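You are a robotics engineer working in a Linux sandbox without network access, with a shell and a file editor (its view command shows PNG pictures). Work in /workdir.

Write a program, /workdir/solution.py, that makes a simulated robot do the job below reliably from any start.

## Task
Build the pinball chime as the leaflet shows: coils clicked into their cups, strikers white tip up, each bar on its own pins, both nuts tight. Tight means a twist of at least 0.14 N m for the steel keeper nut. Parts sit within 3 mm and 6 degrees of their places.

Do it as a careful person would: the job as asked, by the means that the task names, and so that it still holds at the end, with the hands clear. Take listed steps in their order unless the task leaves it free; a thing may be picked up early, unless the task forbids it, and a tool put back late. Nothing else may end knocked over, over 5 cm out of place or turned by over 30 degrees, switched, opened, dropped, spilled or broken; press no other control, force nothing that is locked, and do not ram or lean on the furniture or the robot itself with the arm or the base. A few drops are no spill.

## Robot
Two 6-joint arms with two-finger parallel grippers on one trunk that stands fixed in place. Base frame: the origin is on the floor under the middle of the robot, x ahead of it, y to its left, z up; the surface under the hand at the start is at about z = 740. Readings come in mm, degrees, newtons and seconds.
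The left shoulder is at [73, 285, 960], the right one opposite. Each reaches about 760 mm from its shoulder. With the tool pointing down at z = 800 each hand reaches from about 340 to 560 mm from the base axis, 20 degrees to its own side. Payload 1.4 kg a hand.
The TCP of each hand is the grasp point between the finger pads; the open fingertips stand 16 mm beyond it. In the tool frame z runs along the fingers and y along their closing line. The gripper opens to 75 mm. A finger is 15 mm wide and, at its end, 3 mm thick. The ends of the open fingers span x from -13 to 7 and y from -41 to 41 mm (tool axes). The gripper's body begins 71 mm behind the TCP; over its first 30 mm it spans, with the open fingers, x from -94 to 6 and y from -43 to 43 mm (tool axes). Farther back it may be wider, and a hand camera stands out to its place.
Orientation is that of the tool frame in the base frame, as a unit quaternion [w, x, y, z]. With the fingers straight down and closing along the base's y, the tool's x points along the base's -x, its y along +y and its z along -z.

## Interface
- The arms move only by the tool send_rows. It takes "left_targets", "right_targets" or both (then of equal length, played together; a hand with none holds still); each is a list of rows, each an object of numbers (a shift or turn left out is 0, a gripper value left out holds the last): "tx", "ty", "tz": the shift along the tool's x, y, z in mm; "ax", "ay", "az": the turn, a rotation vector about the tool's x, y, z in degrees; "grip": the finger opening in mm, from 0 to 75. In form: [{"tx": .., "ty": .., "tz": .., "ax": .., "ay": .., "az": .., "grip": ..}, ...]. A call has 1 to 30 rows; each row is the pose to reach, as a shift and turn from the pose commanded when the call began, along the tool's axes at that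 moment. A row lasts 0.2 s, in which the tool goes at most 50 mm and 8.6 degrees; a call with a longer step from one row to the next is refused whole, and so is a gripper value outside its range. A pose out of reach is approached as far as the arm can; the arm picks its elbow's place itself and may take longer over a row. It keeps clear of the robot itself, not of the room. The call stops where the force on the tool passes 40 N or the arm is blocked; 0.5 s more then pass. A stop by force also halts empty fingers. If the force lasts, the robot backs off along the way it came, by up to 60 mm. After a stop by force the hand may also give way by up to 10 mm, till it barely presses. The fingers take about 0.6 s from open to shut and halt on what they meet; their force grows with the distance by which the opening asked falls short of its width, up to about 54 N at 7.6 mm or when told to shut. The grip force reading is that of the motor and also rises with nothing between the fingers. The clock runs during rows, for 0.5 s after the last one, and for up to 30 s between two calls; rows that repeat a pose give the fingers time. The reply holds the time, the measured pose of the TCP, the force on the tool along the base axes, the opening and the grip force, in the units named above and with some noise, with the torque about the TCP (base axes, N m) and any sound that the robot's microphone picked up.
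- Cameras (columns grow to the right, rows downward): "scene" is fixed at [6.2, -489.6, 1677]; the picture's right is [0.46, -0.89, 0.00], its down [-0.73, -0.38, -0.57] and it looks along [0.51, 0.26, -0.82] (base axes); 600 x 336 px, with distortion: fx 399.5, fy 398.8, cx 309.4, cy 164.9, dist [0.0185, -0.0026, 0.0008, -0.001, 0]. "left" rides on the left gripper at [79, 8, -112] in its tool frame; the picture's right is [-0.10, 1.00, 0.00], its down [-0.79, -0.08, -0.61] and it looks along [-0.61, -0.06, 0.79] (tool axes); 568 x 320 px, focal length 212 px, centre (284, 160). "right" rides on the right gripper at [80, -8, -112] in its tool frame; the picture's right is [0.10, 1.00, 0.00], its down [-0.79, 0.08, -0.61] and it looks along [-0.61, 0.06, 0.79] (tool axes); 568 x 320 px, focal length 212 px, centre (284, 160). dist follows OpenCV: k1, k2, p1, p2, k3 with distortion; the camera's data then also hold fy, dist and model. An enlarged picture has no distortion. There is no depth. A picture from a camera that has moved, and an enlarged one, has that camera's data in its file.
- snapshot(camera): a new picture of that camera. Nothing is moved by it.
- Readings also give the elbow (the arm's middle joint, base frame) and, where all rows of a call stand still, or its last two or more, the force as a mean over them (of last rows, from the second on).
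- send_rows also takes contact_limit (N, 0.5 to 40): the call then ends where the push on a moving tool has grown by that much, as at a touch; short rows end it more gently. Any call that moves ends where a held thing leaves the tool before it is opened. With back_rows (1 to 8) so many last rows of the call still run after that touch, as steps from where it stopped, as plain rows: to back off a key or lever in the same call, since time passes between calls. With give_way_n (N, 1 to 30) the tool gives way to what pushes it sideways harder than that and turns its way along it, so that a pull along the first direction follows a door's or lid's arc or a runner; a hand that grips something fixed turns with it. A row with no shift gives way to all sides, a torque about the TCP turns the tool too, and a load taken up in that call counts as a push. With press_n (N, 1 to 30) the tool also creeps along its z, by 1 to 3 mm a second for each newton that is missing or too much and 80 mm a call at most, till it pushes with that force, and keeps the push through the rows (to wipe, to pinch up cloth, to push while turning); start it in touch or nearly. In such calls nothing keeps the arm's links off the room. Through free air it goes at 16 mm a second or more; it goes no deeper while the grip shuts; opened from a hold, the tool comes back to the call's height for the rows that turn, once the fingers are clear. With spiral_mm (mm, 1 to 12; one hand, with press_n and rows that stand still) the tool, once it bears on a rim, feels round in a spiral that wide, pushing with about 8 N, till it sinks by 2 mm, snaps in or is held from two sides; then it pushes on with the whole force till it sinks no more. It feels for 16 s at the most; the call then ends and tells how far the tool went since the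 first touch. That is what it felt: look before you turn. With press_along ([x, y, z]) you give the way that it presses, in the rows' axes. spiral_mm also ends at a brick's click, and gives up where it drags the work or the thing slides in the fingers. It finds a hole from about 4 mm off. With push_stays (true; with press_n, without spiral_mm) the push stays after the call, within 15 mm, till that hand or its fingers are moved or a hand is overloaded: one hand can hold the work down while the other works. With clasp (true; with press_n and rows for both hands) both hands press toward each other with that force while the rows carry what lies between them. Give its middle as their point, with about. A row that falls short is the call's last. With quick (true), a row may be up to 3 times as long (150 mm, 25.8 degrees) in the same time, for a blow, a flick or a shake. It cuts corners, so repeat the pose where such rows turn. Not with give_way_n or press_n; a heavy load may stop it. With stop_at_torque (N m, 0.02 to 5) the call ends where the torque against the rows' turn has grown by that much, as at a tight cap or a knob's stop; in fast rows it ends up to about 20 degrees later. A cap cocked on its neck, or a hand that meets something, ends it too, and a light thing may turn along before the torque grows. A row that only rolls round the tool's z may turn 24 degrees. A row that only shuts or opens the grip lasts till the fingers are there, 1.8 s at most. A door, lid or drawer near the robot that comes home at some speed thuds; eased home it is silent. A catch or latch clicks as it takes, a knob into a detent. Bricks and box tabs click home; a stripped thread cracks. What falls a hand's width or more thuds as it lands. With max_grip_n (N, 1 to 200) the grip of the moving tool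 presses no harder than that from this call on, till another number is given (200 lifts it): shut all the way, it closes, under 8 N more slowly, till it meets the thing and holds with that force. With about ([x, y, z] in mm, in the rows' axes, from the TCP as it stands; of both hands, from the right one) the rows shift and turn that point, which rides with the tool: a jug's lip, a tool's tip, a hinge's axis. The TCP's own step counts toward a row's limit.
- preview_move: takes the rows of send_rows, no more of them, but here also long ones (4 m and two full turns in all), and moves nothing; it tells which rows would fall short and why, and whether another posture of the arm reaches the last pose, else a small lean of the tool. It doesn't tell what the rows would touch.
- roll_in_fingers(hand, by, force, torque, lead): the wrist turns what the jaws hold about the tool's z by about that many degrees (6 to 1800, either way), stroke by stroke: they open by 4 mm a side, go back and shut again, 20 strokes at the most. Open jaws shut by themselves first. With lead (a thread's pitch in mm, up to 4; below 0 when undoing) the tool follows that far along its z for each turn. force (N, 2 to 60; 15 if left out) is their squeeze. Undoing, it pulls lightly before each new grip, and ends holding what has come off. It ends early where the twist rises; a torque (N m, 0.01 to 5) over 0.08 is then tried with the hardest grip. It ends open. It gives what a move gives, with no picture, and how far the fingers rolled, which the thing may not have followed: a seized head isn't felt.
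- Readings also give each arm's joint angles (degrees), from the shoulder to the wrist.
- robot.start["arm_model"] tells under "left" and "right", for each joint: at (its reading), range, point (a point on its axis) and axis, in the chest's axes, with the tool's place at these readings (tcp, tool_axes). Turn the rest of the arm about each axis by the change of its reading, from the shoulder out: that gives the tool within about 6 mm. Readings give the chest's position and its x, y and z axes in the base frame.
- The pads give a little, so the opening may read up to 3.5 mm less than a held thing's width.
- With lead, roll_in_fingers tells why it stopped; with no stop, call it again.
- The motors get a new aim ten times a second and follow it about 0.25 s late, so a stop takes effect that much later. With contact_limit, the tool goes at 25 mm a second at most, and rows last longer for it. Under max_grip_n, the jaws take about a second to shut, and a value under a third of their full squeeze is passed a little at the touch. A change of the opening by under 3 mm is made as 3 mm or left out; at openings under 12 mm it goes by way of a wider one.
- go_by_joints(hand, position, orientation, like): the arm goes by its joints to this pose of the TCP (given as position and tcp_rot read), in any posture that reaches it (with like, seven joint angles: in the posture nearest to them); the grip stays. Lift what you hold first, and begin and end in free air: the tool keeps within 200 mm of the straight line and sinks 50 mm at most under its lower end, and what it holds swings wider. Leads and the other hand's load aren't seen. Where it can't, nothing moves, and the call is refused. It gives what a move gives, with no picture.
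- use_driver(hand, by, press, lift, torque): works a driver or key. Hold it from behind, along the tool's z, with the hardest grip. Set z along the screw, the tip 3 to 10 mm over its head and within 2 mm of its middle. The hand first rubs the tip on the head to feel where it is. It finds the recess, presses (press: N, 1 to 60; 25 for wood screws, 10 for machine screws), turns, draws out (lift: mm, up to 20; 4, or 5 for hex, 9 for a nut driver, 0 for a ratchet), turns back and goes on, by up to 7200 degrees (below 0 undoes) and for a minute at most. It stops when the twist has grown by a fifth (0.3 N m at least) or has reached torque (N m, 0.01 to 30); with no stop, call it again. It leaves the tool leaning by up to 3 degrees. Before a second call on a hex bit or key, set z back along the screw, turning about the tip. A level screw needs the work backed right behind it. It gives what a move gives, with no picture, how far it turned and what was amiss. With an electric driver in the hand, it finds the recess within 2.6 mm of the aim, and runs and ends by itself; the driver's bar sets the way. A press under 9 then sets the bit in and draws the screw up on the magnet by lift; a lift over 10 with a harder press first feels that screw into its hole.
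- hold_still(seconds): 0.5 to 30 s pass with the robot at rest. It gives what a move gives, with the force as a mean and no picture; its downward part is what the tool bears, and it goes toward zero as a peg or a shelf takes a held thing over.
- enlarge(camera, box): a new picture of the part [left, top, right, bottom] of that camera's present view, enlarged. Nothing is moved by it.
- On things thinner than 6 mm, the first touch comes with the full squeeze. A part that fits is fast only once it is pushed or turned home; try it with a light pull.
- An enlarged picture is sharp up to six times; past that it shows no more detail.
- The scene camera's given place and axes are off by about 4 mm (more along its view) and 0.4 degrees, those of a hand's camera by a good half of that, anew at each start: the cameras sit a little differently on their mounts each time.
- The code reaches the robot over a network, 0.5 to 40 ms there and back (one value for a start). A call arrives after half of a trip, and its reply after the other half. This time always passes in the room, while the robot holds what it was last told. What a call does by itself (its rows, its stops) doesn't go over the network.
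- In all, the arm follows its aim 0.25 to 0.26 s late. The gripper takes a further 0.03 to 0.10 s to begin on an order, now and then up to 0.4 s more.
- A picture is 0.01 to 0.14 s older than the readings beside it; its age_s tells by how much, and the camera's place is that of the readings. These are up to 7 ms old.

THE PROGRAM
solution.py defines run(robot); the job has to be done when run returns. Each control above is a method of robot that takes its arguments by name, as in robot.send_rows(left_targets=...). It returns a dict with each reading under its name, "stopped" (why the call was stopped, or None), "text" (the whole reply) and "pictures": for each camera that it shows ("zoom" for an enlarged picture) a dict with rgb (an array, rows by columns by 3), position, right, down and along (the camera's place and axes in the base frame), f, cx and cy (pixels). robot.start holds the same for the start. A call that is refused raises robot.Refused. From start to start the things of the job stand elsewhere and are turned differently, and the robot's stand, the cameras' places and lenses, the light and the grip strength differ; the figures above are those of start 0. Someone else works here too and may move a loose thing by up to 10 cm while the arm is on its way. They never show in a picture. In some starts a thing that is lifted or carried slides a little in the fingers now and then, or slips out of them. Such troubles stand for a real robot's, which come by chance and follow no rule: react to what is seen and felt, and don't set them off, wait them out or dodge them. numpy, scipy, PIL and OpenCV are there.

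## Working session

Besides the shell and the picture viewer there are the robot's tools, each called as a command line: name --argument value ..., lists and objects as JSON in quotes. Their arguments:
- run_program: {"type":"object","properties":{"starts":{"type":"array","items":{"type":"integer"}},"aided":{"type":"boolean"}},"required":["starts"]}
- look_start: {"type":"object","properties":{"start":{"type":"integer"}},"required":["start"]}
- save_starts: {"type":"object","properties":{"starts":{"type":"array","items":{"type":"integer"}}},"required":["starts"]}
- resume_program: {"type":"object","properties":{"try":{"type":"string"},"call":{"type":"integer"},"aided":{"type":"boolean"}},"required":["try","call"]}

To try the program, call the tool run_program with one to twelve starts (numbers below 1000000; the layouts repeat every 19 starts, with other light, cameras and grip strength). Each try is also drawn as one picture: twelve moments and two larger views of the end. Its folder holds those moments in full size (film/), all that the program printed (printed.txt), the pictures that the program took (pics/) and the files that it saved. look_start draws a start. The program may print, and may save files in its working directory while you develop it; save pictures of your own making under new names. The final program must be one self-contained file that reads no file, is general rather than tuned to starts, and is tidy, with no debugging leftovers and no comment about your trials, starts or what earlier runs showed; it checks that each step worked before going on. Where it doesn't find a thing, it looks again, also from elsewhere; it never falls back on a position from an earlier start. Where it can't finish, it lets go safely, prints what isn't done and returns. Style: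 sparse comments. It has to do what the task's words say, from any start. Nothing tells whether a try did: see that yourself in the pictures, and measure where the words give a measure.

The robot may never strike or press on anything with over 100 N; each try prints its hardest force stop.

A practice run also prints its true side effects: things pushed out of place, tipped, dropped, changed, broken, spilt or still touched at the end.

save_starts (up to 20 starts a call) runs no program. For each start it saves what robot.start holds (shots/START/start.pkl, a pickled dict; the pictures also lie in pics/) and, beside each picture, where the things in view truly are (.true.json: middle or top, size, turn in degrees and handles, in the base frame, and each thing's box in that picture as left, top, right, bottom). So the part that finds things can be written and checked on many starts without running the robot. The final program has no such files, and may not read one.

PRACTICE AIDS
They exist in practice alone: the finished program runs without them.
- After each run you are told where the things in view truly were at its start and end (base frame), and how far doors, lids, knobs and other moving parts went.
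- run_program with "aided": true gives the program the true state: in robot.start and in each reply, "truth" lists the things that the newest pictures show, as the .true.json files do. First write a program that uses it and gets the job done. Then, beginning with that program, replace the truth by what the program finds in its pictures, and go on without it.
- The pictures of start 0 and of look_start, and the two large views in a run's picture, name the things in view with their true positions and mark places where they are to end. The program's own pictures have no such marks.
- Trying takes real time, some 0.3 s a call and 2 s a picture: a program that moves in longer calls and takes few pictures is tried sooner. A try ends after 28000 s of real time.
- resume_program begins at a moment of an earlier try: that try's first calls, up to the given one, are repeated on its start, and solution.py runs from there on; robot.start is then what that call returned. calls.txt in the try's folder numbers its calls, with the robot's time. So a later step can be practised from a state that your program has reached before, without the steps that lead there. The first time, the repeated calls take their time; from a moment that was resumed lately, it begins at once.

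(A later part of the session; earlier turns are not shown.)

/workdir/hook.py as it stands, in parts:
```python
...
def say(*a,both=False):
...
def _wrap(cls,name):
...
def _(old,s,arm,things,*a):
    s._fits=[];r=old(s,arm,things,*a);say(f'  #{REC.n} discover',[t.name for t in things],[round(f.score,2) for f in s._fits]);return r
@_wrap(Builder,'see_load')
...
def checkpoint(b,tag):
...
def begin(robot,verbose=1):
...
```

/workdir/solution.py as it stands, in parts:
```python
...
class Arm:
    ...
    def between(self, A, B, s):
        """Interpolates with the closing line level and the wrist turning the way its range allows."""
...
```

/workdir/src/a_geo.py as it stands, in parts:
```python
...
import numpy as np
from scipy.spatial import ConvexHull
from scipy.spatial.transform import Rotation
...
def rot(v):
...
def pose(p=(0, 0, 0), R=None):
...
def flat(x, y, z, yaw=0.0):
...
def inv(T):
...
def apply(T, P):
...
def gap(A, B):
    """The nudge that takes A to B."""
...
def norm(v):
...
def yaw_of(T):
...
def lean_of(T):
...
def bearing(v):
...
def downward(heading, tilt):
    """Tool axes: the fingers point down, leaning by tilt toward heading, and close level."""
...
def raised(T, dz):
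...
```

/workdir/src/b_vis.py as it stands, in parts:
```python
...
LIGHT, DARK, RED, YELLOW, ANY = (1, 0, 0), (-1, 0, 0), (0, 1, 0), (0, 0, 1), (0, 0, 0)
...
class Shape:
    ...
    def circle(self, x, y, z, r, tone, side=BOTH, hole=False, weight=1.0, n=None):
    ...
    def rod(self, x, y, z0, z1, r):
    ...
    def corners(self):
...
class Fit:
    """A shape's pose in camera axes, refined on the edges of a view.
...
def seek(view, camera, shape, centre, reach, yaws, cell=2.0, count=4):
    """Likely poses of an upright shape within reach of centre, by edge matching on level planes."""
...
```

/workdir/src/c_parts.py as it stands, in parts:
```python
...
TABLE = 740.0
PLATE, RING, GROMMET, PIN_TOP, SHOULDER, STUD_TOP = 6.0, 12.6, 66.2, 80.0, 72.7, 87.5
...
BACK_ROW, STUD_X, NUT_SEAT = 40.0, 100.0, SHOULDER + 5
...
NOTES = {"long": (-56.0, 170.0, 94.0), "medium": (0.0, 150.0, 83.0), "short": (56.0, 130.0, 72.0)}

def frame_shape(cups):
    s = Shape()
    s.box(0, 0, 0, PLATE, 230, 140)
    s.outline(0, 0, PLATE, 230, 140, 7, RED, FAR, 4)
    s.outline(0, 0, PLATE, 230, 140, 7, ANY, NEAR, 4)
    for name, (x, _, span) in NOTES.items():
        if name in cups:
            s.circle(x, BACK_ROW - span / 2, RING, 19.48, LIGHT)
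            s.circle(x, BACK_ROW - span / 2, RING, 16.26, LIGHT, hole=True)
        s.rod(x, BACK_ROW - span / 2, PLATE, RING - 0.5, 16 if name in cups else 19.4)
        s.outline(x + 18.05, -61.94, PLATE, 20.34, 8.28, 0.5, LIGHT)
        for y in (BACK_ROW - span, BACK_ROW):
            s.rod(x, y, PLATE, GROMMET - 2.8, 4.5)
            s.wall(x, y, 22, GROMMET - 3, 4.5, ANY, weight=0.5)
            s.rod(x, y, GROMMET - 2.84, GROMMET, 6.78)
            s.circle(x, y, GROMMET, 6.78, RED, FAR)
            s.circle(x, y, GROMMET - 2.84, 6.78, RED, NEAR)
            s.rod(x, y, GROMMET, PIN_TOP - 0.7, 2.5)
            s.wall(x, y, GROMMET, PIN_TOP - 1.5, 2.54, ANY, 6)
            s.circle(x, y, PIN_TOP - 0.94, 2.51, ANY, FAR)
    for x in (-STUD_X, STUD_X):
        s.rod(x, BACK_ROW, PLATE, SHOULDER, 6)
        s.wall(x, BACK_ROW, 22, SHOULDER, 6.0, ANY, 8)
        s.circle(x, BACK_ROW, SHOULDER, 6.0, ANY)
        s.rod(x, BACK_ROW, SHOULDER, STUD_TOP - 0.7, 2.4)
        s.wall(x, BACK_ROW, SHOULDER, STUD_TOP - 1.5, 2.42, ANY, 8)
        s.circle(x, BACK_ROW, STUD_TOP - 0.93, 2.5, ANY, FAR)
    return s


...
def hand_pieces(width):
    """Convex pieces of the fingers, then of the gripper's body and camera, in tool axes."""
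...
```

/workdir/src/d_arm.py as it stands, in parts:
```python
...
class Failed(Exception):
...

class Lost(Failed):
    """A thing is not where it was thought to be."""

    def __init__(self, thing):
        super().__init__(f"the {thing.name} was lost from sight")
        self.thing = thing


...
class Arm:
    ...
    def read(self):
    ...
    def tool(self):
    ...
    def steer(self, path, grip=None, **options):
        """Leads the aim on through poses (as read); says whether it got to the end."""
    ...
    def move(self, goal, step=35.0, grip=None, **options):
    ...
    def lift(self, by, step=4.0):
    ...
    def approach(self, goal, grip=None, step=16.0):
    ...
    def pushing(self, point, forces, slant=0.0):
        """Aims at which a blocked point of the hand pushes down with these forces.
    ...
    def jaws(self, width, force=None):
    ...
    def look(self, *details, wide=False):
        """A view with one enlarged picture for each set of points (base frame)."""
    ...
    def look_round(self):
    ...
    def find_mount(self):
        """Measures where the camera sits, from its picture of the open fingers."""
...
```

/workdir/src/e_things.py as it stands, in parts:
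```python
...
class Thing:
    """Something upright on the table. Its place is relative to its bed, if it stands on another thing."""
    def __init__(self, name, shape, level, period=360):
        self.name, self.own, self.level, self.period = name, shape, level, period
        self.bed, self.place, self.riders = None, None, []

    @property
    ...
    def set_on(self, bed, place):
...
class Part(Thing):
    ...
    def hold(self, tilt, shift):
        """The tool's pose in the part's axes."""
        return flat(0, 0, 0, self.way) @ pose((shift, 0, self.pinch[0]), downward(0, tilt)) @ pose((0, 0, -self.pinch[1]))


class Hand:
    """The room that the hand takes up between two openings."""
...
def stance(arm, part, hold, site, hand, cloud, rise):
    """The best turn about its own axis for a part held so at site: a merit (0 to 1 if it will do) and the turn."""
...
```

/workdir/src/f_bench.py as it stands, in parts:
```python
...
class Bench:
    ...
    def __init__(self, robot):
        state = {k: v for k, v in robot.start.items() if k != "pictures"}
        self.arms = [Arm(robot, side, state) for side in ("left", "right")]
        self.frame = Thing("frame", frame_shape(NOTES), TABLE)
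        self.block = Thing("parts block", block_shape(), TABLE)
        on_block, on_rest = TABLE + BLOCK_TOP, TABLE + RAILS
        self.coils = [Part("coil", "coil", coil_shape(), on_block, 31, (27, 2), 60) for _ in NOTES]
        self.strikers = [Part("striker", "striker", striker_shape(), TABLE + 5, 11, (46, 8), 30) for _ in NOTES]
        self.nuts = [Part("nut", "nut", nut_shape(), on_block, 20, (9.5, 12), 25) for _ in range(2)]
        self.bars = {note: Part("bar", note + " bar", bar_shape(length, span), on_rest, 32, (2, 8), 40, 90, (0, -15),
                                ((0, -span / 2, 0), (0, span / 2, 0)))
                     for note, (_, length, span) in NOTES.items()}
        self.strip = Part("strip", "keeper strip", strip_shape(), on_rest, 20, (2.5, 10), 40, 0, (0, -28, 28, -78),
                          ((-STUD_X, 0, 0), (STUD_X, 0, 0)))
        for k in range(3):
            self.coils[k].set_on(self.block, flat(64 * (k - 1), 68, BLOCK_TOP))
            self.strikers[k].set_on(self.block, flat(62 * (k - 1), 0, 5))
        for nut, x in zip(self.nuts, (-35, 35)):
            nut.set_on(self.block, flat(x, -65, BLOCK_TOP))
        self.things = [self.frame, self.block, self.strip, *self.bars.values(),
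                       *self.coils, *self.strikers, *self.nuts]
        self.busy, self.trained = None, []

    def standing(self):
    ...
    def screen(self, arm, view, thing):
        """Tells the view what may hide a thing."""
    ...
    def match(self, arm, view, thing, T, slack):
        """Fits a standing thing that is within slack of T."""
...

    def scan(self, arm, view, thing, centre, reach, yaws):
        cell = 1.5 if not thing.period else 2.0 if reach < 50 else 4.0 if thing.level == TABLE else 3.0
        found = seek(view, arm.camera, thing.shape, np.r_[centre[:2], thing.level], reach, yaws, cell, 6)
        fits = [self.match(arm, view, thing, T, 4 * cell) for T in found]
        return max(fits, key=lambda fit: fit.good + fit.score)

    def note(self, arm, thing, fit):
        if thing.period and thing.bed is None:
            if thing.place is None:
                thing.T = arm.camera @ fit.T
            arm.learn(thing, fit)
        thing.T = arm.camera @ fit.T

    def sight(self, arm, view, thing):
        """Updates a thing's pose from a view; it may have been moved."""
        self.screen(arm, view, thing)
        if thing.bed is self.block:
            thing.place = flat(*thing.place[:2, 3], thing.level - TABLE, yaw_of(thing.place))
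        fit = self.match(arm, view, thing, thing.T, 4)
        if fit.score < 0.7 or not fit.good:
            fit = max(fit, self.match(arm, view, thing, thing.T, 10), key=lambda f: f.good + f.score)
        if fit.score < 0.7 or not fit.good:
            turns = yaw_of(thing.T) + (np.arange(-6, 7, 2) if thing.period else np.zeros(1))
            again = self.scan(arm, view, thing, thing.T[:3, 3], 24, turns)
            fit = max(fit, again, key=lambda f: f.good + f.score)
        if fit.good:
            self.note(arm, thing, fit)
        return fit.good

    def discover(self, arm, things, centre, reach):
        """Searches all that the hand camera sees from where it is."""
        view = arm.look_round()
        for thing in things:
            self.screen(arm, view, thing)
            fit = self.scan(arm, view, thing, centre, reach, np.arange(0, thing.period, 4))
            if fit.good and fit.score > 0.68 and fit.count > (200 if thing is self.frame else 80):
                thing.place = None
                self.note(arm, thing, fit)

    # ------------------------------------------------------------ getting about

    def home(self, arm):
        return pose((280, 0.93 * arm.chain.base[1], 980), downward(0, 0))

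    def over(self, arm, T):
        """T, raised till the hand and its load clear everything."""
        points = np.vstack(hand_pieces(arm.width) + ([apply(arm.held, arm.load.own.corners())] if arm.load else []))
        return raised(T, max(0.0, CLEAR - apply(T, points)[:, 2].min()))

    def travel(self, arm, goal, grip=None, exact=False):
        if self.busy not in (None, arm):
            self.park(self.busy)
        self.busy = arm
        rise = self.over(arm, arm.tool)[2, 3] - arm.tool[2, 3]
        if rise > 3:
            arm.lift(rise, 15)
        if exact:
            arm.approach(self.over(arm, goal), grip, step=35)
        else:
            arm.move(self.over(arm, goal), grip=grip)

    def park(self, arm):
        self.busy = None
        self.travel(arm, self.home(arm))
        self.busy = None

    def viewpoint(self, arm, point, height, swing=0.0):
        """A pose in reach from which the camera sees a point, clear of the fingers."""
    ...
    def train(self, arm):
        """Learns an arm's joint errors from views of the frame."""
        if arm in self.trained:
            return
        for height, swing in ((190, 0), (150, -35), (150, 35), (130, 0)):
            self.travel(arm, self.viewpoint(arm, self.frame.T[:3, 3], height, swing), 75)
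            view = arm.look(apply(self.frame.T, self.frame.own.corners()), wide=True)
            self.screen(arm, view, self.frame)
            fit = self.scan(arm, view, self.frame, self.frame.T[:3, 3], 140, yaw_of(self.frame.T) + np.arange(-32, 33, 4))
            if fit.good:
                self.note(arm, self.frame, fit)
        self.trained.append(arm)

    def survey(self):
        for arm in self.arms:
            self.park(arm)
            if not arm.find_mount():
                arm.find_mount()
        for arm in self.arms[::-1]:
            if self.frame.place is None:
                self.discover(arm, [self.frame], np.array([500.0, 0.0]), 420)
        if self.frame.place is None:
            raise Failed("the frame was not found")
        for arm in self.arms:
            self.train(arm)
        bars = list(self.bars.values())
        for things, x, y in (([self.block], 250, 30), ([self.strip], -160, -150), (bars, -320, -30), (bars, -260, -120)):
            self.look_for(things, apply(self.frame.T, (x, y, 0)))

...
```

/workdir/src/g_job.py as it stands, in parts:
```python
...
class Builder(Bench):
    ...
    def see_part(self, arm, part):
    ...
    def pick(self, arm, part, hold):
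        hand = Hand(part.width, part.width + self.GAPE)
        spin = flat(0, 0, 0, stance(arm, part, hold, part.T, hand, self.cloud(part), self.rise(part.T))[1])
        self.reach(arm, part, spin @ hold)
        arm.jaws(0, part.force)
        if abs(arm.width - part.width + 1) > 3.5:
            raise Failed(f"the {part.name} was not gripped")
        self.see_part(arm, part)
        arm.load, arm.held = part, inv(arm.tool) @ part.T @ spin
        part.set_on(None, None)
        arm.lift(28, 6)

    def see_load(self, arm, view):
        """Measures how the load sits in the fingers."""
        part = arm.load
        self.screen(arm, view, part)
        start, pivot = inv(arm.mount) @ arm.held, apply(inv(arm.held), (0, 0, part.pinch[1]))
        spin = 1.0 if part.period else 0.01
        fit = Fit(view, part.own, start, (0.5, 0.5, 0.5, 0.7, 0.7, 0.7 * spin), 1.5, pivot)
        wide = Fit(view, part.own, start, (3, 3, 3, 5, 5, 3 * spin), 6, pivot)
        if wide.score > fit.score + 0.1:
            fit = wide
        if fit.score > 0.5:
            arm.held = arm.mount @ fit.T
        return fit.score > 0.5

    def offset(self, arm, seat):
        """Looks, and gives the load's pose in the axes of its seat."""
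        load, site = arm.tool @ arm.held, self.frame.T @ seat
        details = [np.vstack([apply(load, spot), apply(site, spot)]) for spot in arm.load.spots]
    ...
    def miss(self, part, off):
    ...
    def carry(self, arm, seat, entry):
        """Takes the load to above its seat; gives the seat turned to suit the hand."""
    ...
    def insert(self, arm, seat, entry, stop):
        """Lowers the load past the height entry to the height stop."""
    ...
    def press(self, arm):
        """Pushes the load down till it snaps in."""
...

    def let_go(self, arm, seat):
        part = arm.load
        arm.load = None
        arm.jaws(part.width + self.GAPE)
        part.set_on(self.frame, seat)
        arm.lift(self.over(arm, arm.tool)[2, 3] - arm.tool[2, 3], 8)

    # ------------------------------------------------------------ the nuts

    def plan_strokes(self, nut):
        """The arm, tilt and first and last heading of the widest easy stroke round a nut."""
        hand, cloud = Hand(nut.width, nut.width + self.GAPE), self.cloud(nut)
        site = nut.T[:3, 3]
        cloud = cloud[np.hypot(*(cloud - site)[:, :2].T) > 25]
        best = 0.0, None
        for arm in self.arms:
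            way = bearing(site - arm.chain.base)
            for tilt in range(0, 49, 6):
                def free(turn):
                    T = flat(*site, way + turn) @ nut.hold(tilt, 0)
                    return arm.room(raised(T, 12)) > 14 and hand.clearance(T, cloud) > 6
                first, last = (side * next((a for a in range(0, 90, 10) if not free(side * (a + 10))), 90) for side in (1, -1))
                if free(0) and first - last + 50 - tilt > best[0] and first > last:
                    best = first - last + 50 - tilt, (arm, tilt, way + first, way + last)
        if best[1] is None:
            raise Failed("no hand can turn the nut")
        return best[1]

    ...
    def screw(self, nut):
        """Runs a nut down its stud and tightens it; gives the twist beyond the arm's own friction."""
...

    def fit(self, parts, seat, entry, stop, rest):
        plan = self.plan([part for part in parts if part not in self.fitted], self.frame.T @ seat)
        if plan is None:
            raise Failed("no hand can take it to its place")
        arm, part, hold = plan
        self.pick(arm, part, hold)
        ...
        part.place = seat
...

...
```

```bash
cd /workdir && python3 - <<'E'
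p='src/f_bench.py';s=open(p).read()
a=s.index("    def scan(self");b=s.index("    def note(self")
s=s[:a]+'''    def scan(self, arm, view, thing, centre, reach, yaws):
        """Fits of a thing at its likeliest places round centre, the best first."""
        cell = 1.5 if not thing.period else 2.0 if reach < 50 else 3.0 if isinstance(thing, Part) else 4.0
        found = seek(view, arm.camera, thing.shape, np.r_[centre[:2], thing.level], reach, yaws, cell, 6)
        others = [t.T[:2, 3] for t in self.standing() if t.name == thing.name and t is not thing]
        fits = [self.match(arm, view, thing, T, 4 * cell) for T in found]
        for fit in fits:
            fit.good &= all(norm((arm.camera @ fit.T)[:2, 3] - other) > 15 for other in others)
        return sorted(fits, key=lambda fit: -fit.good - fit.score)

'''+s[b:]
s=s.replace("again = self.scan(arm, view, thing, thing.T[:3, 3], 24, turns)","again = self.scan(arm, view, thing, thing.T[:3, 3], 24, turns)[0]")
a=s.index("    def discover(self");b=s.index("    # ------------------------------------------------------------ getting about")
s=s[:a]+'''    def on_block(self, T):
        return self.block.place is not None and (np.abs((inv(self.block.T) @ T)[:2, 3]) < (95, 100)).all()

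    def discover(self, arm, things, centre, reach):
        """Searches all that the hand camera sees; gives the places where something shows only in part."""
        view, hints = arm.look_round(), []
        for thing in things:
            self.screen(arm, view, thing)
            fits = []
            for thing.level in thing.levels:
                for fit in self.scan(arm, view, thing, centre, reach, np.arange(0, thing.period or 1, 4)):
                    fit.level, fit.place = thing.level, arm.camera @ fit.T
                    if fit.good and (thing.period or self.on_block(fit.place) == (thing.level > TABLE)):
                        fits.append(fit)
            if isinstance(thing, Part):
                sure = [fit for fit in fits if fit.whole > 0.58]
            else:
                sure = [fit for fit in fits if fit.score > 0.66 and fit.whole > 0.3]
            if sure:
                fit = max(sure, key=lambda fit: fit.whole)
                thing.level = fit.level
                thing.set_on(self.block if not thing.period and fit.level > TABLE else None, None)
                self.note(arm, thing, fit)
            else:
                hints += [fit.place[:3, 3] for fit in fits[:1] if fit.score > 0.65]
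        return hints

'''+s[b:]
a=s.index("    def travel(self");b=s.index("    def park(self")
s=s[:a]+'''    def clear(self, arm, step=15.0):
        rise = self.over(arm, arm.tool)[2, 3] - arm.tool[2, 3]
        if rise > 3:
            arm.lift(rise, step)

    def travel(self, arm, goal, grip=None, exact=False):
        if self.busy not in (None, arm):
            self.park(self.busy)
        self.busy = arm
        self.clear(arm)
        for extra in (0, 30, 60):
            target = raised(self.over(arm, goal), extra)
            if arm.approach(target, grip, 35) if exact else arm.move(target, grip=grip):
                return
            if norm(gap(arm.tool, target)[:3]) < 25:
                return
            arm.lift(30, 10)
        raise Failed("the way is blocked")

'''+s[b:]
s=s.replace("yaw_of(self.frame.T) + np.arange(-32, 33, 4))\n","yaw_of(self.frame.T) + np.arange(-32, 33, 4))[0]\n")
a=s.index("    def survey(self")
s=s[:a]+'''    def search(self, things, points):
        """Looks from above one point after another, and from nearer where something half shows."""
        points, tried = list(points), []
        while missing := [thing for thing in things if thing.place is None]:
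            points = [p for p in points if all(norm(p[:2] - q[:2]) > 45 for q in tried)]
            if not points or len(tried) > 24:
                raise Failed(f"the {missing[0].name} was not found")
            tried.append(points[0])
            arm = min(self.arms, key=lambda a: norm(points[0] - a.chain.base))
            height, reach = (250, 260) if missing[0].period else (170, 170)
            self.travel(arm, self.viewpoint(arm, points[0], height), 0)
            points = self.discover(arm, missing, points[0], reach) + points

    def survey(self):
        for arm in self.arms:
            self.park(arm)
            if not any(arm.find_mount() for _ in range(3)):
                print(f"The {arm.side} camera is used with its given place.")
        table = [np.array([x, y, TABLE]) for x in (480, 330, 650) for y in (0, -250, 250, -480, 450)]
        for arm in self.arms[::-1]:
            if self.frame.place is None:
                table = self.discover(arm, [self.frame], table[0], 420) + table
        self.search([self.frame], table)
        for arm in self.arms:
            self.train(arm)
        beside = apply(self.frame.T, [(250, 30, 0), (-200, -130, 0), (-320, 0, 0)])
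        self.search([self.block], [beside[0]] + table)
        self.search([self.strip, *self.bars.values()], [*beside[1:]] + table)
        self.taken = self.cloud(None)

    def find_again(self, thing):
        """Searches round the place where a thing was last known."""
        last = thing.T[:3, 3]
        ring = [last + rot((0, 0, a))[:, 0] * r for r in (90, 190) for a in (0, 180, 90, 270)]
        if thing.bed is self.block:
            self.find_again(self.block)
            last = thing.T[:3, 3]
        thing.set_on(None, None)
        self.search([thing], [last] + ring)
'''
s=s.replace('''Thing("frame", frame_shape(NOTES), TABLE)''','''Thing("frame", frame_shape(), TABLE)''')
s=s.replace("        self.busy, self.trained = None, []","        self.busy, self.trained, self.taken = None, [], None")
open(p,'w').write(s)

p='src/c_parts.py';s=open(p).read()
s=s.replace("def frame_shape(cups):","def frame_shape():").replace('''    for name, (x, _, span) in NOTES.items():
        if name in cups:
            s.circle(x, BACK_ROW - span / 2, RING, 19.48, LIGHT)
            s.circle(x, BACK_ROW - span / 2, RING, 16.26, LIGHT, hole=True)
        s.rod(x, BACK_ROW - span / 2, PLATE, RING - 0.5, 16 if name in cups else 19.4)
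''','''    for x, _, span in NOTES.values():
        s.circle(x, BACK_ROW - span / 2, RING, 19.48, LIGHT)
        s.circle(x, BACK_ROW - span / 2, RING, 16.26, LIGHT, hole=True)
        s.rod(x, BACK_ROW - span / 2, PLATE, RING - 0.5, 16)
''')
open(p,'w').write(s)

p='src/e_things.py';s=open(p).read()
s=s.replace('''        self.bed, self.place, self.riders = None, None, []
''','''        self.levels = sorted({level, TABLE}, reverse=True)
        self.bed, self.place, self.riders = None, None, []
''')
s=s.replace('''        return flat(0, 0, 0, self.way) @ pose((shift, 0, self.pinch[0]), downward(0, tilt)) @ pose((0, 0, -self.pinch[1]))
''','''        T = flat(0, 0, 0, self.way) @ pose((shift, 0, self.pinch[0]), downward(0, tilt)) @ pose((0, 0, -self.pinch[1]))
        return raised(T, 1 - apply(T, hand_pieces(0)[0])[:, 2].min()) if self.lies_flat else T

    @property
    def lies_flat(self):
        return bool(self.period) and self.level == TABLE and self.bed is None
''')
open(p,'w').write(s)

p='src/g_job.py';s=open(p).read()
s=s.replace('''        arm.jaws(0, part.force)
        if abs(arm.width - part.width + 1) > 3.5:
            raise Failed(f"the {part.name} was not gripped")
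''','''        if part.lies_flat:
            arm.steer(arm.pushing(part.T[:3, 3], (0.5, 1, 1.5, 1.5)))
        arm.jaws(0, part.force)
        if abs(arm.width - part.width + 1) > 3.5:
            arm.jaws(part.width + 2 * self.GAPE)
            raise Lost(part)
''')
s=s.replace('''        if wide.score > fit.score + 0.1:
            fit = wide
''','''        if wide.score > fit.score + 0.1:
            fit = wide
        if fit.score < 0.6:
            centre = pose((0, 0, part.pinch[1]))
            slid = [inv(arm.mount) @ centre @ pose((x, 0, z), rot((0, a, 0))) @ inv(centre) @ arm.held
                    for a in (0, -12, 12, -24, 24) for x in (0, -8, 8) for z in (0, 7)]
            fits = [Fit(view, part.own, T, (5, 5, 5, 7, 7, 3 * spin), 6, pivot) for T in slid]
            fit = max([fit] + [f for f in fits if f.score > 0.65 and f.count > 0.6 * fit.count], key=lambda f: f.score)
''')
s=s.replace("        arm.lift(self.over(arm, arm.tool)[2, 3] - arm.tool[2, 3], 8)\n","        self.clear(arm, 8)\n")
s=s.replace('''    # ------------------------------------------------------------ the nuts
''','''    def free_spots(self, part):
        """Poses on the bare table, among the things of the job, that leave room for a part and the fingers."""
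        taken = np.vstack([self.taken, self.cloud(part)])[::3, :2]
        hull, near = ConvexHull(taken).equations, cKDTree(taken)
        outline, spots = part.own.cloud()[::5], []
        for x in range(240, 720, 20):
            for y in range(-560, 560, 20):
                way = np.mean([bearing((x, y) - arm.chain.base[:2]) for arm in self.arms])
                for turn in (0, -25, 25, -50, 50) if part.period else (0,):
                    T = flat(x, y, TABLE, way + turn - part.way)
                    points = apply(T, outline)[:, :2]
                    if (points @ hull[:, :2].T + hull[:, 2]).max() < 45 and (room := near.query(points)[0].min()) > 18:
                        spots.append((min(room, 40) - abs(turn) / 10, T))
        return spots

    def put_down(self, arm, spot=None):
        part = arm.load
        self.clear(arm)
        if spot is None:
            spots = sorted(self.free_spots(part), key=lambda s: norm(s[1][:3, 3] - arm.tool[:3, 3]) / 10 - s[0])
            hand, cloud = Hand(part.width, part.width + self.GAPE), self.cloud(part)
            for _, T in spots[:200]:
                merit, spin = stance(arm, part, inv(arm.held), raised(T, 8), hand, cloud, self.rise(T) - 8)
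                if merit > 0:
                    spot = T @ flat(0, 0, 0, spin)
                    break
            else:
                raise Failed(f"there is no room to put the {part.name} down")
        self.travel(arm, raised(spot, 40) @ inv(arm.held), exact=True)
        self.sight(arm, arm.look(apply(self.frame.T, self.frame.own.corners()), wide=True), self.frame)
        arm.approach(raised(spot, 14) @ inv(arm.held))
        for _ in range(8):
            before = arm.tool[2, 3]
            arm.lift(-5, 2)
            if before - arm.tool[2, 3] < 1.5 and (arm.tool @ arm.held)[2, 3] < TABLE + 14:
                break
        self.release(arm)
        part.level = TABLE
        part.set_on(None, flat(*part.T[:2, 3], TABLE, yaw_of(part.T)))
        arm.jaws(part.width + self.GAPE)
        self.clear(arm, 8)

    def release(self, arm):
        part, arm.load = arm.load, None
        part.set_on(None, arm.tool @ arm.held)

    # ------------------------------------------------------------ the nuts
''')
a=s.index("    def fit(self, parts");
s=s[:a]+'''    def fetch(self, parts, seat):
        """Takes one of the parts up, with a hand that can bring it to its seat."""
        plan = self.plan(parts, self.frame.T @ seat)
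        if plan is None:
            raise Failed(f"no hand can take the {parts[0].name} to its place")
        self.pick(*plan)
        return plan[0]

    def place(self, arm, seat, entry, stop, rest):
        part = arm.load
        seat = self.carry(arm, seat, entry)
        self.insert(arm, seat, entry, stop)
        if part.kind == "coil":
            self.press(arm)
        seat = raised(seat, rest)
        self.let_go(arm, seat)
        if not self.see_part(arm, part):
            self.travel(arm, self.viewpoint(arm, part.T[:3, 3], 170))
            if not self.see_part(arm, part):
                raise Lost(part)
        off = inv(seat) @ part.place
        if self.miss(part, off) > 2.5 or abs(off[2, 3]) > 2.8 or lean_of(off) > 5:
            raise Failed(f"the {part.name} does not sit in its place")
        part.place = seat
        return part

    def recover(self, thing):
        for arm in self.arms:
            if arm.load is thing and arm.width > thing.width / 2:
                return self.put_down(arm)
            if arm.load is thing:
                self.release(arm)
        self.find_again(thing)

    def persist(self, action):
        """Tries an action again and again, finding what has gone astray in between."""
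        lost = None
        for tries_left in range(7, -1, -1):
            try:
                if lost:
                    thing, lost = lost, None
                    self.recover(thing)
                return action()
            except Failed as why:
                if not tries_left or isinstance(why, Hopeless):
                    raise
                print(f"Trying again: {why}.")
                lost = why.thing if isinstance(why, Lost) else None

    def build(self):
        self.survey()
        for name, parts, seat, *heights in self.steps():
            def fit():
                arm = next((arm for arm in self.arms if arm.load), None)
                return self.place(arm or self.fetch([p for p in parts if p not in self.fitted], seat), seat, *heights)

            part = self.persist(fit)
            self.fitted.append(part)
            if part.kind == "nut":
                print(f"{name}: tightened with {self.persist(lambda: self.screw(part)):.2f} N m")
            self.todo.remove(name)

    def retire(self):
        for arm in self.arms:
            if arm.load:
                self.put_down(arm)
        if self.busy:
            self.park(self.busy)


def run(robot):
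    builder = Builder(robot)
    for task in (builder.build, builder.retire):
        try:
            task()
        except (Failed, robot.Refused) as why:
            print(f"Stopped: {why}.")
    print("Not done: " + ", ".join(builder.todo) if builder.todo else "The chime is built.")
'''
s=s.replace('''raise Failed(f"no hand can take''','''raise Hopeless(f"no hand can take''').replace('''raise Failed("no hand can turn''','''raise Hopeless("no hand can turn''')
open(p,'w').write(s)
p='src/f_bench.py';s=open(p).read()
s=s.replace('''raise Failed(f"the {missing[0].name} was not found")''','''raise Hopeless(f"the {missing[0].name} was not found")''')
open(p,'w').write(s)
p='src/d_arm.py';s=open(p).read()
s=s.replace('''class Lost(Failed):''','''class Hopeless(Failed):
    """Trying again would not help."""


class Lost(Failed):''')
open(p,'w').write(s)
p='src/a_geo.py';s=open(p).read()
s=s.replace("import ConvexHull","import ConvexHull, cKDTree")
open(p,'w').write(s)
p='hook.py';s=open(p).read()
s=s.replace("[round(f.score,2) for f in s._fits]);return r","[f'{f.score:.2f}/{f.whole:.2f}' for f in sorted(s._fits,key=lambda f:-f.whole)[:8]],r);return r")
s+='''
@_wrap(Builder,'persist')
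def _(old,s,action):
    r=old(s,action)
    if isinstance(r,Part): s.fitted.append(r);checkpoint(s,r.kind);s.fitted.pop()
    return r
_print=print
def print(*a,**k):
    if 'file' in k: return _print(*a,**k)
    _print(*a);_print(f'#{REC.n} PRINT',*a,file=_LOG,flush=True)
'''
open(p,'w').write(s)
E
cat > e12.py <<'E'
def run(robot):
    b=begin(robot,1)
    try:
        steps=list(b.steps());n=len(b.fitted)
        if n>10: print(b.screw(b.fitted[-1]))
        b.steps=lambda:steps[n:];b.survey=lambda:0
        class W: pass
        _s=_state
        def st(o,memo):
            if o is b:
                k=vars(b).pop('steps'),vars(b).pop('survey')
                try: return _s(o,memo)
                finally: b.steps,b.survey=k
            return _s(o,memo)
        globals()['_state']=st
        b.build();b.retire();say('DONE',both=True)
    except Exception: say(_tb.format_exc());print(_tb.format_exc()[-120:])
E
./mk.sh e12.py
```

```text
(no output)
```

run_program --starts '[58,59,60,61,63,65,67,73]' --aided true

```text
start 58: the program ran to its end; ended at 1433 s after 1185 calls; force stops 0; side effects: none; picture: runs/027_start58/film.png
truly, at the start (base frame, mm): chime frame middle [466.0, 74.0, 784.0], turned -78.0 degrees; chime striker middle [549.0, -115.0, 773.0], turned -76.0 degrees; long chime bar middle [436.0, 284.0, 756.0], turned -97.0 degrees; chime striker middle [564.0, -175.0, 773.0], turned -76.0 degrees; medium chime bar middle [453.0, 415.0, 756.0], turned -97.0 degrees; chime striker middle [579.0, -235.0, 773.0], turned -76.0 degrees; short chime bar middle [444.0, 349.0, 756.0], turned -97.0 degrees; red keeper strip middle [297.0, 202.0, 756.0], turned -78.0 degrees; chime coil middle [614.0, -96.0, 781.0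], turned -76.0 degrees; chime coil middle [630.0, -159.0, 781.0], turned -76.0 degrees; chime coil middle [645.0, -221.0, 781.0], turned -76.0 degrees; steel keeper nut middle [492.0, -157.0, 768.0], turned -76.0 degrees; steel keeper nut middle [509.0, -225.0, 768.0], turned -76.0 degrees; keeper rest middle [297.0, 202.0, 747.0], turned 12.0 degrees; chime parts block middle [564.0, -175.0, 750.0], turned -76.0 degrees; chime bar rest middle [444.0, 349.0, 747.0], turned -97.0 degrees
truly, at the end (base frame, mm): chime frame middle [466.0, 73.0, 784.0], turned -78.0 degrees; chime striker middle [447.0, 127.0, 774.0], turned -59.0 degrees; long chime bar middle [448.0, 127.0, 808.0], turned -79.0 degrees; chime striker middle [464.0, 73.0, 774.0], turned -67.0 degrees; medium chime bar middle [464.0, 73.0, 808.0], turned -78.0 degrees; chime striker middle [481.0, 20.0, 774.0], turned -90.0 degrees; short chime bar middle [481.0, 19.0, 808.0], turned -78.0 degrees; red keeper strip middle [504.0, 81.0, 815.0], turned -79.0 degrees; chime coil middle [481.0, 19.0, 766.0], turned -79.0 degrees; chime coil middle [448.0, 127.0, 766.0], turned -62.0 degrees; chime coil middle [464.0, 73.0, 766.0], turned -71.0 degrees; steel keeper nut middle [485.0, 179.0, 824.0], turned -34.0 degrees; steel keeper nut middle [525.0, -17.0, 824.0], turned -90.0 degrees; keeper rest middle [297.0, 202.0, 747.0], turned 12.0 degrees; chime bar rest middle [444.0, 349.0, 747.0], turned -97.0 degrees; chime parts block middle [564.0, -175.0, 750.0], turned -76.0 degrees
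left nut: tightened with 0.24 N m
right nut: tightened with 0.22 N m
DONE

start 59: the program ran to its end; ended at 1240 s after 959 calls; force stops 0; side effects: none; picture: runs/027_start59/film.png
truly, at the start (base frame, mm): chime frame middle [502.0, 109.0, 784.0], turned -78.0 degrees; chime striker middle [542.0, -95.0, 773.0], turned -77.0 degrees; long chime bar middle [476.0, 335.0, 756.0], turned -48.0 degrees; chime striker middle [556.0, -155.0, 773.0], turned -77.0 degrees; medium chime bar middle [388.0, 433.0, 756.0], turned -48.0 degrees; chime striker middle [569.0, -216.0, 773.0], turned -77.0 degrees; short chime bar middle [432.0, 384.0, 756.0], turned -48.0 degrees; red keeper strip middle [332.0, 238.0, 756.0], turned -78.0 degrees; chime coil middle [608.0, -78.0, 781.0], turned -77.0 degrees; chime coil middle [622.0, -141.0, 781.0], turned -77.0 degrees; chime coil middle [636.0, -203.0, 781.0], turned -77.0 degrees; steel keeper nut middle [485.0, -136.0, 768.0], turned -77.0 degrees; steel keeper nut middle [500.0, -204.0, 768.0], turned -77.0 degrees; keeper rest middle [332.0, 238.0, 747.0], turned 12.0 degrees; chime bar rest middle [432.0, 384.0, 747.0], turned -48.0 degrees; chime leaflet middle [790.0, 178.0, 873.0], turned -78.0 degrees
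truly, at the end (base frame, mm): chime frame middle [501.0, 109.0, 784.0], turned -78.0 degrees; chime striker middle [483.0, 162.0, 774.0], turned -116.0 degrees; long chime bar middle [483.0, 163.0, 808.0], turned -78.0 degrees; medium chime bar middle [499.0, 109.0, 808.0], turned -78.0 degrees; chime striker middle [516.0, 55.0, 774.0], turned -78.0 degrees; short chime bar middle [516.0, 55.0, 808.0], turned -78.0 degrees; red keeper strip middle [539.0, 118.0, 815.0], turned -78.0 degrees; chime coil middle [482.0, 163.0, 766.0], turned -106.0 degrees; chime coil middle [499.0, 109.0, 766.0], turned -80.0 degrees; chime coil middle [516.0, 55.0, 766.0], turned -69.0 degrees; steel keeper nut middle [519.0, 215.0, 824.0], turned -99.0 degrees; steel keeper nut middle [560.0, 20.0, 824.0], turned -99.0 degrees; keeper rest middle [332.0, 238.0, 747.0], turned 12.0 degrees; chime bar rest middle [432.0, 384.0, 747.0], turned -48.0 degrees; chime parts block middle [556.0, -155.0, 750.0], turned -77.0 degrees
left nut: tightened with 0.21 N m
right nut: tightened with 0.25 N m
DONE

start 60: the program ran to its end; ended at 252 s after 230 calls; force stops 0; side effects: ch coil1 is still touched; picture: runs/027_start60/film.png
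truly, at the start (base frame, mm): chime frame middle [502.0, 109.0, 784.0], turned -78.0 degrees; chime striker middle [530.0, -99.0, 773.0], turned -80.0 degrees; long chime bar middle [565.0, 354.0, 756.0], turned -69.0 degrees; chime striker middle [541.0, -160.0, 773.0], turned -80.0 degrees; medium chime bar middle [517.0, 476.0, 756.0], turned -69.0 degrees; chime striker middle [552.0, -221.0, 773.0], turned -80.0 degrees; short chime bar middle [541.0, 415.0, 756.0], turned -69.0 degrees; red keeper strip middle [343.0, 300.0, 756.0], turned -84.0 degrees; chime coil middle [596.0, -85.0, 781.0], turned -80.0 degrees; chime coil middle [608.0, -148.0, 781.0], turned -80.0 degrees; chime coil middle [620.0, -211.0, 781.0], turned -80.0 degrees; steel keeper nut middle [471.0, -138.0, 768.0], turned -80.0 degrees; steel keeper nut middle [484.0, -206.0, 768.0], turned -80.0 degrees; keeper rest middle [343.0, 300.0, 747.0], turned 6.0 degrees; chime bar rest middle [541.0, 415.0, 747.0], turned -69.0 degrees
truly, at the end (base frame, mm): chime frame middle [521.0, 102.0, 1026.0], turned -97.0 degrees; chime striker middle [530.0, -99.0, 773.0], turned -80.0 degrees; long chime bar middle [565.0, 354.0, 756.0], turned -69.0 degrees; chime striker middle [541.0, -160.0, 773.0], turned -80.0 degrees; medium chime bar middle [517.0, 476.0, 756.0], turned -69.0 degrees; chime striker middle [552.0, -221.0, 773.0], turned -80.0 degrees; short chime bar middle [541.0, 415.0, 756.0], turned -69.0 degrees; red keeper strip middle [343.0, 300.0, 756.0], turned -84.0 degrees; chime coil middle [522.0, 156.0, 1003.0], turned -125.0 degrees; chime coil middle [521.0, 100.0, 1008.0], turned -107.0 degrees; chime coil middle [620.0, -211.0, 781.0], turned -80.0 degrees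; steel keeper nut middle [471.0, -138.0, 768.0], turned -80.0 degrees; steel keeper nut middle [484.0, -206.0, 768.0], turned -80.0 degrees; chime leaflet middle [794.0, 169.0, 873.0], turned -78.0 degrees; chime parts block middle [541.0, -160.0, 750.0], turned -80.0 degrees; keeper rest middle [343.0, 300.0, 747.0], turned 6.0 degrees
Trying again: the coil does not sit in its place.
Trying again: the frame was lost from sight.
Trying again: the way is blocked.
: Input operand 0 does not have enough dimensions (has 0, gufunc core with signature (n?,k),(k,m?)->(n?,m?) requires 1)

start 61: the program ran to its end; ended at 56 s after 65 calls; force stops 0; side effects: none; picture: runs/027_start61/film.png
truly, at the start (base frame, mm): chime frame middle [502.0, 109.0, 784.0], turned -78.0 degrees; chime striker middle [590.0, -110.0, 773.0], turned -97.0 degrees; long chime bar middle [573.0, 357.0, 756.0], turned -54.0 degrees; chime striker middle [583.0, -171.0, 773.0], turned -97.0 degrees; medium chime bar middle [495.0, 464.0, 756.0], turned -54.0 degrees; chime striker middle [575.0, -233.0, 773.0], turned -97.0 degrees; short chime bar middle [534.0, 410.0, 756.0], turned -54.0 degrees; red keeper strip middle [340.0, 301.0, 756.0], turned -73.0 degrees; chime coil middle [658.0, -116.0, 781.0], turned -97.0 degrees; chime coil middle [650.0, -179.0, 781.0], turned -97.0 degrees; chime coil middle [643.0, -243.0, 781.0], turned -97.0 degrees; steel keeper nut middle [522.0, -129.0, 768.0], turned -97.0 degrees; steel keeper nut middle [514.0, -198.0, 768.0], turned -97.0 degrees; keeper rest middle [340.0, 301.0, 747.0], turned 17.0 degrees; chime bar rest middle [534.0, 410.0, 747.0], turned -54.0 degrees
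truly, at the end (base frame, mm): chime frame middle [502.0, 109.0, 784.0], turned -78.0 degrees; chime striker middle [590.0, -110.0, 773.0], turned -97.0 degrees; long chime bar middle [573.0, 357.0, 756.0], turned -54.0 degrees; chime striker middle [583.0, -171.0, 773.0], turned -97.0 degrees; medium chime bar middle [495.0, 464.0, 756.0], turned -54.0 degrees; chime striker middle [575.0, -233.0, 773.0], turned -97.0 degrees; short chime bar middle [534.0, 410.0, 756.0], turned -54.0 degrees; red keeper strip middle [340.0, 301.0, 756.0], turned -73.0 degrees; chime coil middle [658.0, -116.0, 781.0], turned -97.0 degrees; chime coil middle [650.0, -179.0, 781.0], turned -97.0 degrees; chime coil middle [643.0, -243.0, 781.0], turned -97.0 degrees; steel keeper nut middle [522.0, -129.0, 768.0], turned -97.0 degrees; steel keeper nut middle [514.0, -198.0, 768.0], turned -97.0 degrees; chime bar rest middle [534.0, 410.0, 747.0], turned -54.0 degrees; keeper rest middle [340.0, 301.0, 747.0], turned 17.0 degrees; chime parts block middle [583.0, -171.0, 750.0], turned -97.0 degrees
eless(f"no hand can take the {parts[0].name} to its place")
<run_path>.Hopeless: no hand can take the coil to its place

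start 63: the program ran to its end; ended at 52 s after 59 calls; force stops 0; side effects: none; picture: runs/027_start63/film.png
truly, at the start (base frame, mm): chime frame middle [493.0, 93.0, 784.0], turned -83.0 degrees; chime striker middle [547.0, -97.0, 773.0], turned -81.0 degrees; long chime bar middle [568.0, 355.0, 756.0], turned -55.0 degrees; chime striker middle [557.0, -158.0, 773.0], turned -81.0 degrees; medium chime bar middle [492.0, 463.0, 756.0], turned -55.0 degrees; chime striker middle [566.0, -219.0, 773.0], turned -81.0 degrees; short chime bar middle [530.0, 409.0, 756.0], turned -55.0 degrees; red keeper strip middle [329.0, 250.0, 756.0], turned -81.0 degrees; chime coil middle [614.0, -84.0, 781.0], turned -81.0 degrees; chime coil middle [624.0, -148.0, 781.0], turned -81.0 degrees; chime coil middle [634.0, -211.0, 781.0], turned -81.0 degrees; steel keeper nut middle [487.0, -134.0, 768.0], turned -81.0 degrees; steel keeper nut middle [498.0, -203.0, 768.0], turned -81.0 degrees; keeper rest middle [329.0, 250.0, 747.0], turned 9.0 degrees; chime bar rest middle [530.0, 409.0, 747.0], turned -55.0 degrees
truly, at the end (base frame, mm): chime frame middle [493.0, 93.0, 784.0], turned -83.0 degrees; chime striker middle [547.0, -97.0, 773.0], turned -81.0 degrees; long chime bar middle [568.0, 355.0, 756.0], turned -55.0 degrees; chime striker middle [557.0, -158.0, 773.0], turned -81.0 degrees; medium chime bar middle [492.0, 463.0, 756.0], turned -55.0 degrees; chime striker middle [566.0, -219.0, 773.0], turned -81.0 degrees; short chime bar middle [530.0, 409.0, 756.0], turned -55.0 degrees; red keeper strip middle [329.0, 250.0, 756.0], turned -81.0 degrees; chime coil middle [614.0, -84.0, 781.0], turned -81.0 degrees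; chime coil middle [624.0, -148.0, 781.0], turned -81.0 degrees; chime coil middle [634.0, -211.0, 781.0], turned -81.0 degrees; steel keeper nut middle [487.0, -134.0, 768.0], turned -81.0 degrees; steel keeper nut middle [498.0, -203.0, 768.0], turned -81.0 degrees; keeper rest middle [329.0, 250.0, 747.0], turned 9.0 degrees; chime bar rest middle [530.0, 409.0, 747.0], turned -55.0 degrees; chime parts block middle [557.0, -158.0, 750.0], turned -81.0 degrees
eless(f"no hand can take the {parts[0].name} to its place")
<run_path>.Hopeless: no hand can take the coil to its place

start 65: the program ran to its end; ended at 51 s after 59 calls; force stops 0; side effects: none; picture: runs/027_start65/film.png
truly, at the start (base frame, mm): chime frame middle [502.0, 103.0, 784.0], turned -80.0 degrees; chime striker middle [536.0, -98.0, 773.0], turned -85.0 degrees; long chime bar middle [446.0, 328.0, 756.0], turned -114.0 degrees; chime striker middle [542.0, -160.0, 773.0], turned -85.0 degrees; medium chime bar middle [499.0, 449.0, 756.0], turned -114.0 degrees; chime striker middle [548.0, -222.0, 773.0], turned -85.0 degrees; short chime bar middle [472.0, 388.0, 756.0], turned -114.0 degrees; red keeper strip middle [332.0, 238.0, 756.0], turned -78.0 degrees; chime coil middle [604.0, -90.0, 781.0], turned -85.0 degrees; chime coil middle [610.0, -154.0, 781.0], turned -85.0 degrees; chime coil middle [616.0, -217.0, 781.0], turned -85.0 degrees; steel keeper nut middle [474.0, -131.0, 768.0], turned -85.0 degrees; steel keeper nut middle [480.0, -201.0, 768.0], turned -85.0 degrees; keeper rest middle [332.0, 238.0, 747.0], turned 12.0 degrees; chime bar rest middle [472.0, 388.0, 747.0], turned -114.0 degrees; chime parts block middle [542.0,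 -160.0, 750.0], turned -85.0 degrees
truly, at the end (base frame, mm): chime frame middle [502.0, 103.0, 784.0], turned -80.0 degrees; chime striker middle [536.0, -98.0, 773.0], turned -85.0 degrees; long chime bar middle [446.0, 328.0, 756.0], turned -114.0 degrees; chime striker middle [542.0, -160.0, 773.0], turned -85.0 degrees; medium chime bar middle [499.0, 449.0, 756.0], turned -114.0 degrees; chime striker middle [548.0, -222.0, 773.0], turned -85.0 degrees; short chime bar middle [472.0, 388.0, 756.0], turned -114.0 degrees; red keeper strip middle [332.0, 238.0, 756.0], turned -78.0 degrees; chime coil middle [604.0, -90.0, 781.0], turned -85.0 degrees; chime coil middle [610.0, -154.0, 781.0], turned -85.0 degrees; chime coil middle [616.0, -217.0, 781.0], turned -85.0 degrees; steel keeper nut middle [474.0, -131.0, 768.0], turned -85.0 degrees; steel keeper nut middle [480.0, -201.0, 768.0], turned -85.0 degrees; keeper rest middle [332.0, 238.0, 747.0], turned 12.0 degrees; chime bar rest middle [472.0, 388.0, 747.0], turned -114.0 degrees; chime parts block middle [542.0, -160.0, 750.0], turned -85.0 degrees
eless(f"no hand can take the {parts[0].name} to its place")
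<run_path>.Hopeless: no hand can take the coil to its place

start 67: the program ran to its end; ended at 1303 s after 1208 calls; force stops 0; side effects: none; picture: runs/027_start67/film.png
truly, at the start (base frame, mm): chime frame middle [421.0, 25.0, 784.0], turned -75.0 degrees; chime striker middle [468.0, -168.0, 773.0], turned -82.0 degrees; long chime bar middle [432.0, 282.0, 756.0], turned -96.0 degrees; chime striker middle [477.0, -230.0, 773.0], turned -82.0 degrees; medium chime bar middle [445.0, 414.0, 756.0], turned -96.0 degrees; chime striker middle [485.0, -291.0, 773.0], turned -82.0 degrees; short chime bar middle [439.0, 348.0, 756.0], turned -96.0 degrees; red keeper strip middle [262.0, 167.0, 756.0], turned -78.0 degrees; chime coil middle [535.0, -157.0, 781.0], turned -82.0 degrees; chime coil middle [544.0, -220.0, 781.0], turned -82.0 degrees; chime coil middle [553.0, -284.0, 781.0], turned -82.0 degrees; steel keeper nut middle [407.0, -204.0, 768.0], turned -82.0 degrees; steel keeper nut middle [417.0, -273.0, 768.0], turned -82.0 degrees; chime bar rest middle [439.0, 348.0, 747.0], turned -96.0 degrees; keeper rest middle [262.0, 167.0, 747.0], turned 12.0 degrees; chime parts block middle [477.0, -230.0, 750.0], turned -82.0 degrees
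truly, at the end (base frame, mm): chime frame middle [420.0, 24.0, 784.0], turned -75.0 degrees; chime striker middle [399.0, 76.0, 774.0], turned -71.0 degrees; long chime bar middle [399.0, 76.0, 808.0], turned -75.0 degrees; chime striker middle [419.0, 24.0, 774.0], turned -94.0 degrees; medium chime bar middle [420.0, 24.0, 808.0], turned -75.0 degrees; chime striker middle [439.0, -28.0, 774.0], turned -48.0 degrees; short chime bar middle [438.0, -29.0, 808.0], turned -74.0 degrees; red keeper strip middle [459.0, 34.0, 815.0], turned -75.0 degrees; chime coil middle [399.0, 77.0, 766.0], turned -80.0 degrees; chime coil middle [419.0, 24.0, 766.0], turned -124.0 degrees; chime coil middle [439.0, -29.0, 766.0], turned -57.0 degrees; steel keeper nut middle [485.0, -62.0, 824.0], turned -98.0 degrees; steel keeper nut middle [433.0, 131.0, 824.0], turned -74.0 degrees; keeper rest middle [262.0, 167.0, 747.0], turned 12.0 degrees; chime bar rest middle [439.0, 348.0, 747.0], turned -96.0 degrees; chime parts block middle [477.0, -230.0, 750.0], turned -82.0 degrees
left nut: tightened with 0.29 N m
right nut: tightened with 0.23 N m
DONE

start 73: the program ran to its end; ended at 89 s after 86 calls; force stops 0; side effects: none; picture: runs/027_start73/film.png
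truly, at the start (base frame, mm): chime frame middle [466.0, 66.0, 784.0], turned -82.0 degrees; chime striker middle [567.0, -136.0, 773.0], turned -95.0 degrees; long chime bar middle [414.0, 320.0, 756.0], turned -64.0 degrees; chime striker middle [561.0, -198.0, 773.0], turned -95.0 degrees; medium chime bar middle [356.0, 439.0, 756.0], turned -64.0 degrees; chime striker middle [556.0, -260.0, 773.0], turned -95.0 degrees; short chime bar middle [385.0, 380.0, 756.0], turned -64.0 degrees; red keeper strip middle [297.0, 202.0, 756.0], turned -78.0 degrees; chime coil middle [634.0, -140.0, 781.0], turned -95.0 degrees; chime coil middle [629.0, -204.0, 781.0], turned -95.0 degrees; chime coil middle [623.0, -268.0, 781.0], turned -95.0 degrees; steel keeper nut middle [499.0, -158.0, 768.0], turned -95.0 degrees; steel keeper nut middle [493.0, -227.0, 768.0], turned -95.0 degrees; keeper rest middle [297.0, 202.0, 747.0], turned 12.0 degrees; chime bar rest middle [385.0, 380.0, 747.0], turned -64.0 degrees; chime parts block middle [561.0, -198.0, 750.0], turned -95.0 degrees
truly, at the end (base frame, mm): chime frame middle [466.0, 66.0, 784.0], turned -82.0 degrees; chime striker middle [567.0, -136.0, 773.0], turned -95.0 degrees; long chime bar middle [414.0, 320.0, 756.0], turned -64.0 degrees; chime striker middle [561.0, -198.0, 773.0], turned -95.0 degrees; medium chime bar middle [356.0, 439.0, 756.0], turned -64.0 degrees; chime striker middle [556.0, -260.0, 773.0], turned -95.0 degrees; short chime bar middle [385.0, 380.0, 756.0], turned -64.0 degrees; red keeper strip middle [297.0, 202.0, 756.0], turned -78.0 degrees; chime coil middle [635.0, -140.0, 781.0], turned -95.0 degrees; chime coil middle [628.0, -214.0, 781.0], turned -92.0 degrees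; chime coil middle [623.0, -268.0, 781.0], turned -95.0 degrees; steel keeper nut middle [499.0, -158.0, 768.0], turned -95.0 degrees; steel keeper nut middle [493.0, -227.0, 768.0], turned -95.0 degrees; chime parts block middle [561.0, -198.0, 750.0], turned -95.0 degrees; keeper rest middle [297.0, 202.0, 747.0], turned 12.0 degrees; chime bar rest middle [385.0, 380.0, 747.0], turned -64.0 degrees
Trying again: the coil was lost from sight.
: Input operand 1 does not have enough dimensions (has 0, gufunc core with signature (n?,k),(k,m?)->(n?,m?) requires 1)
```

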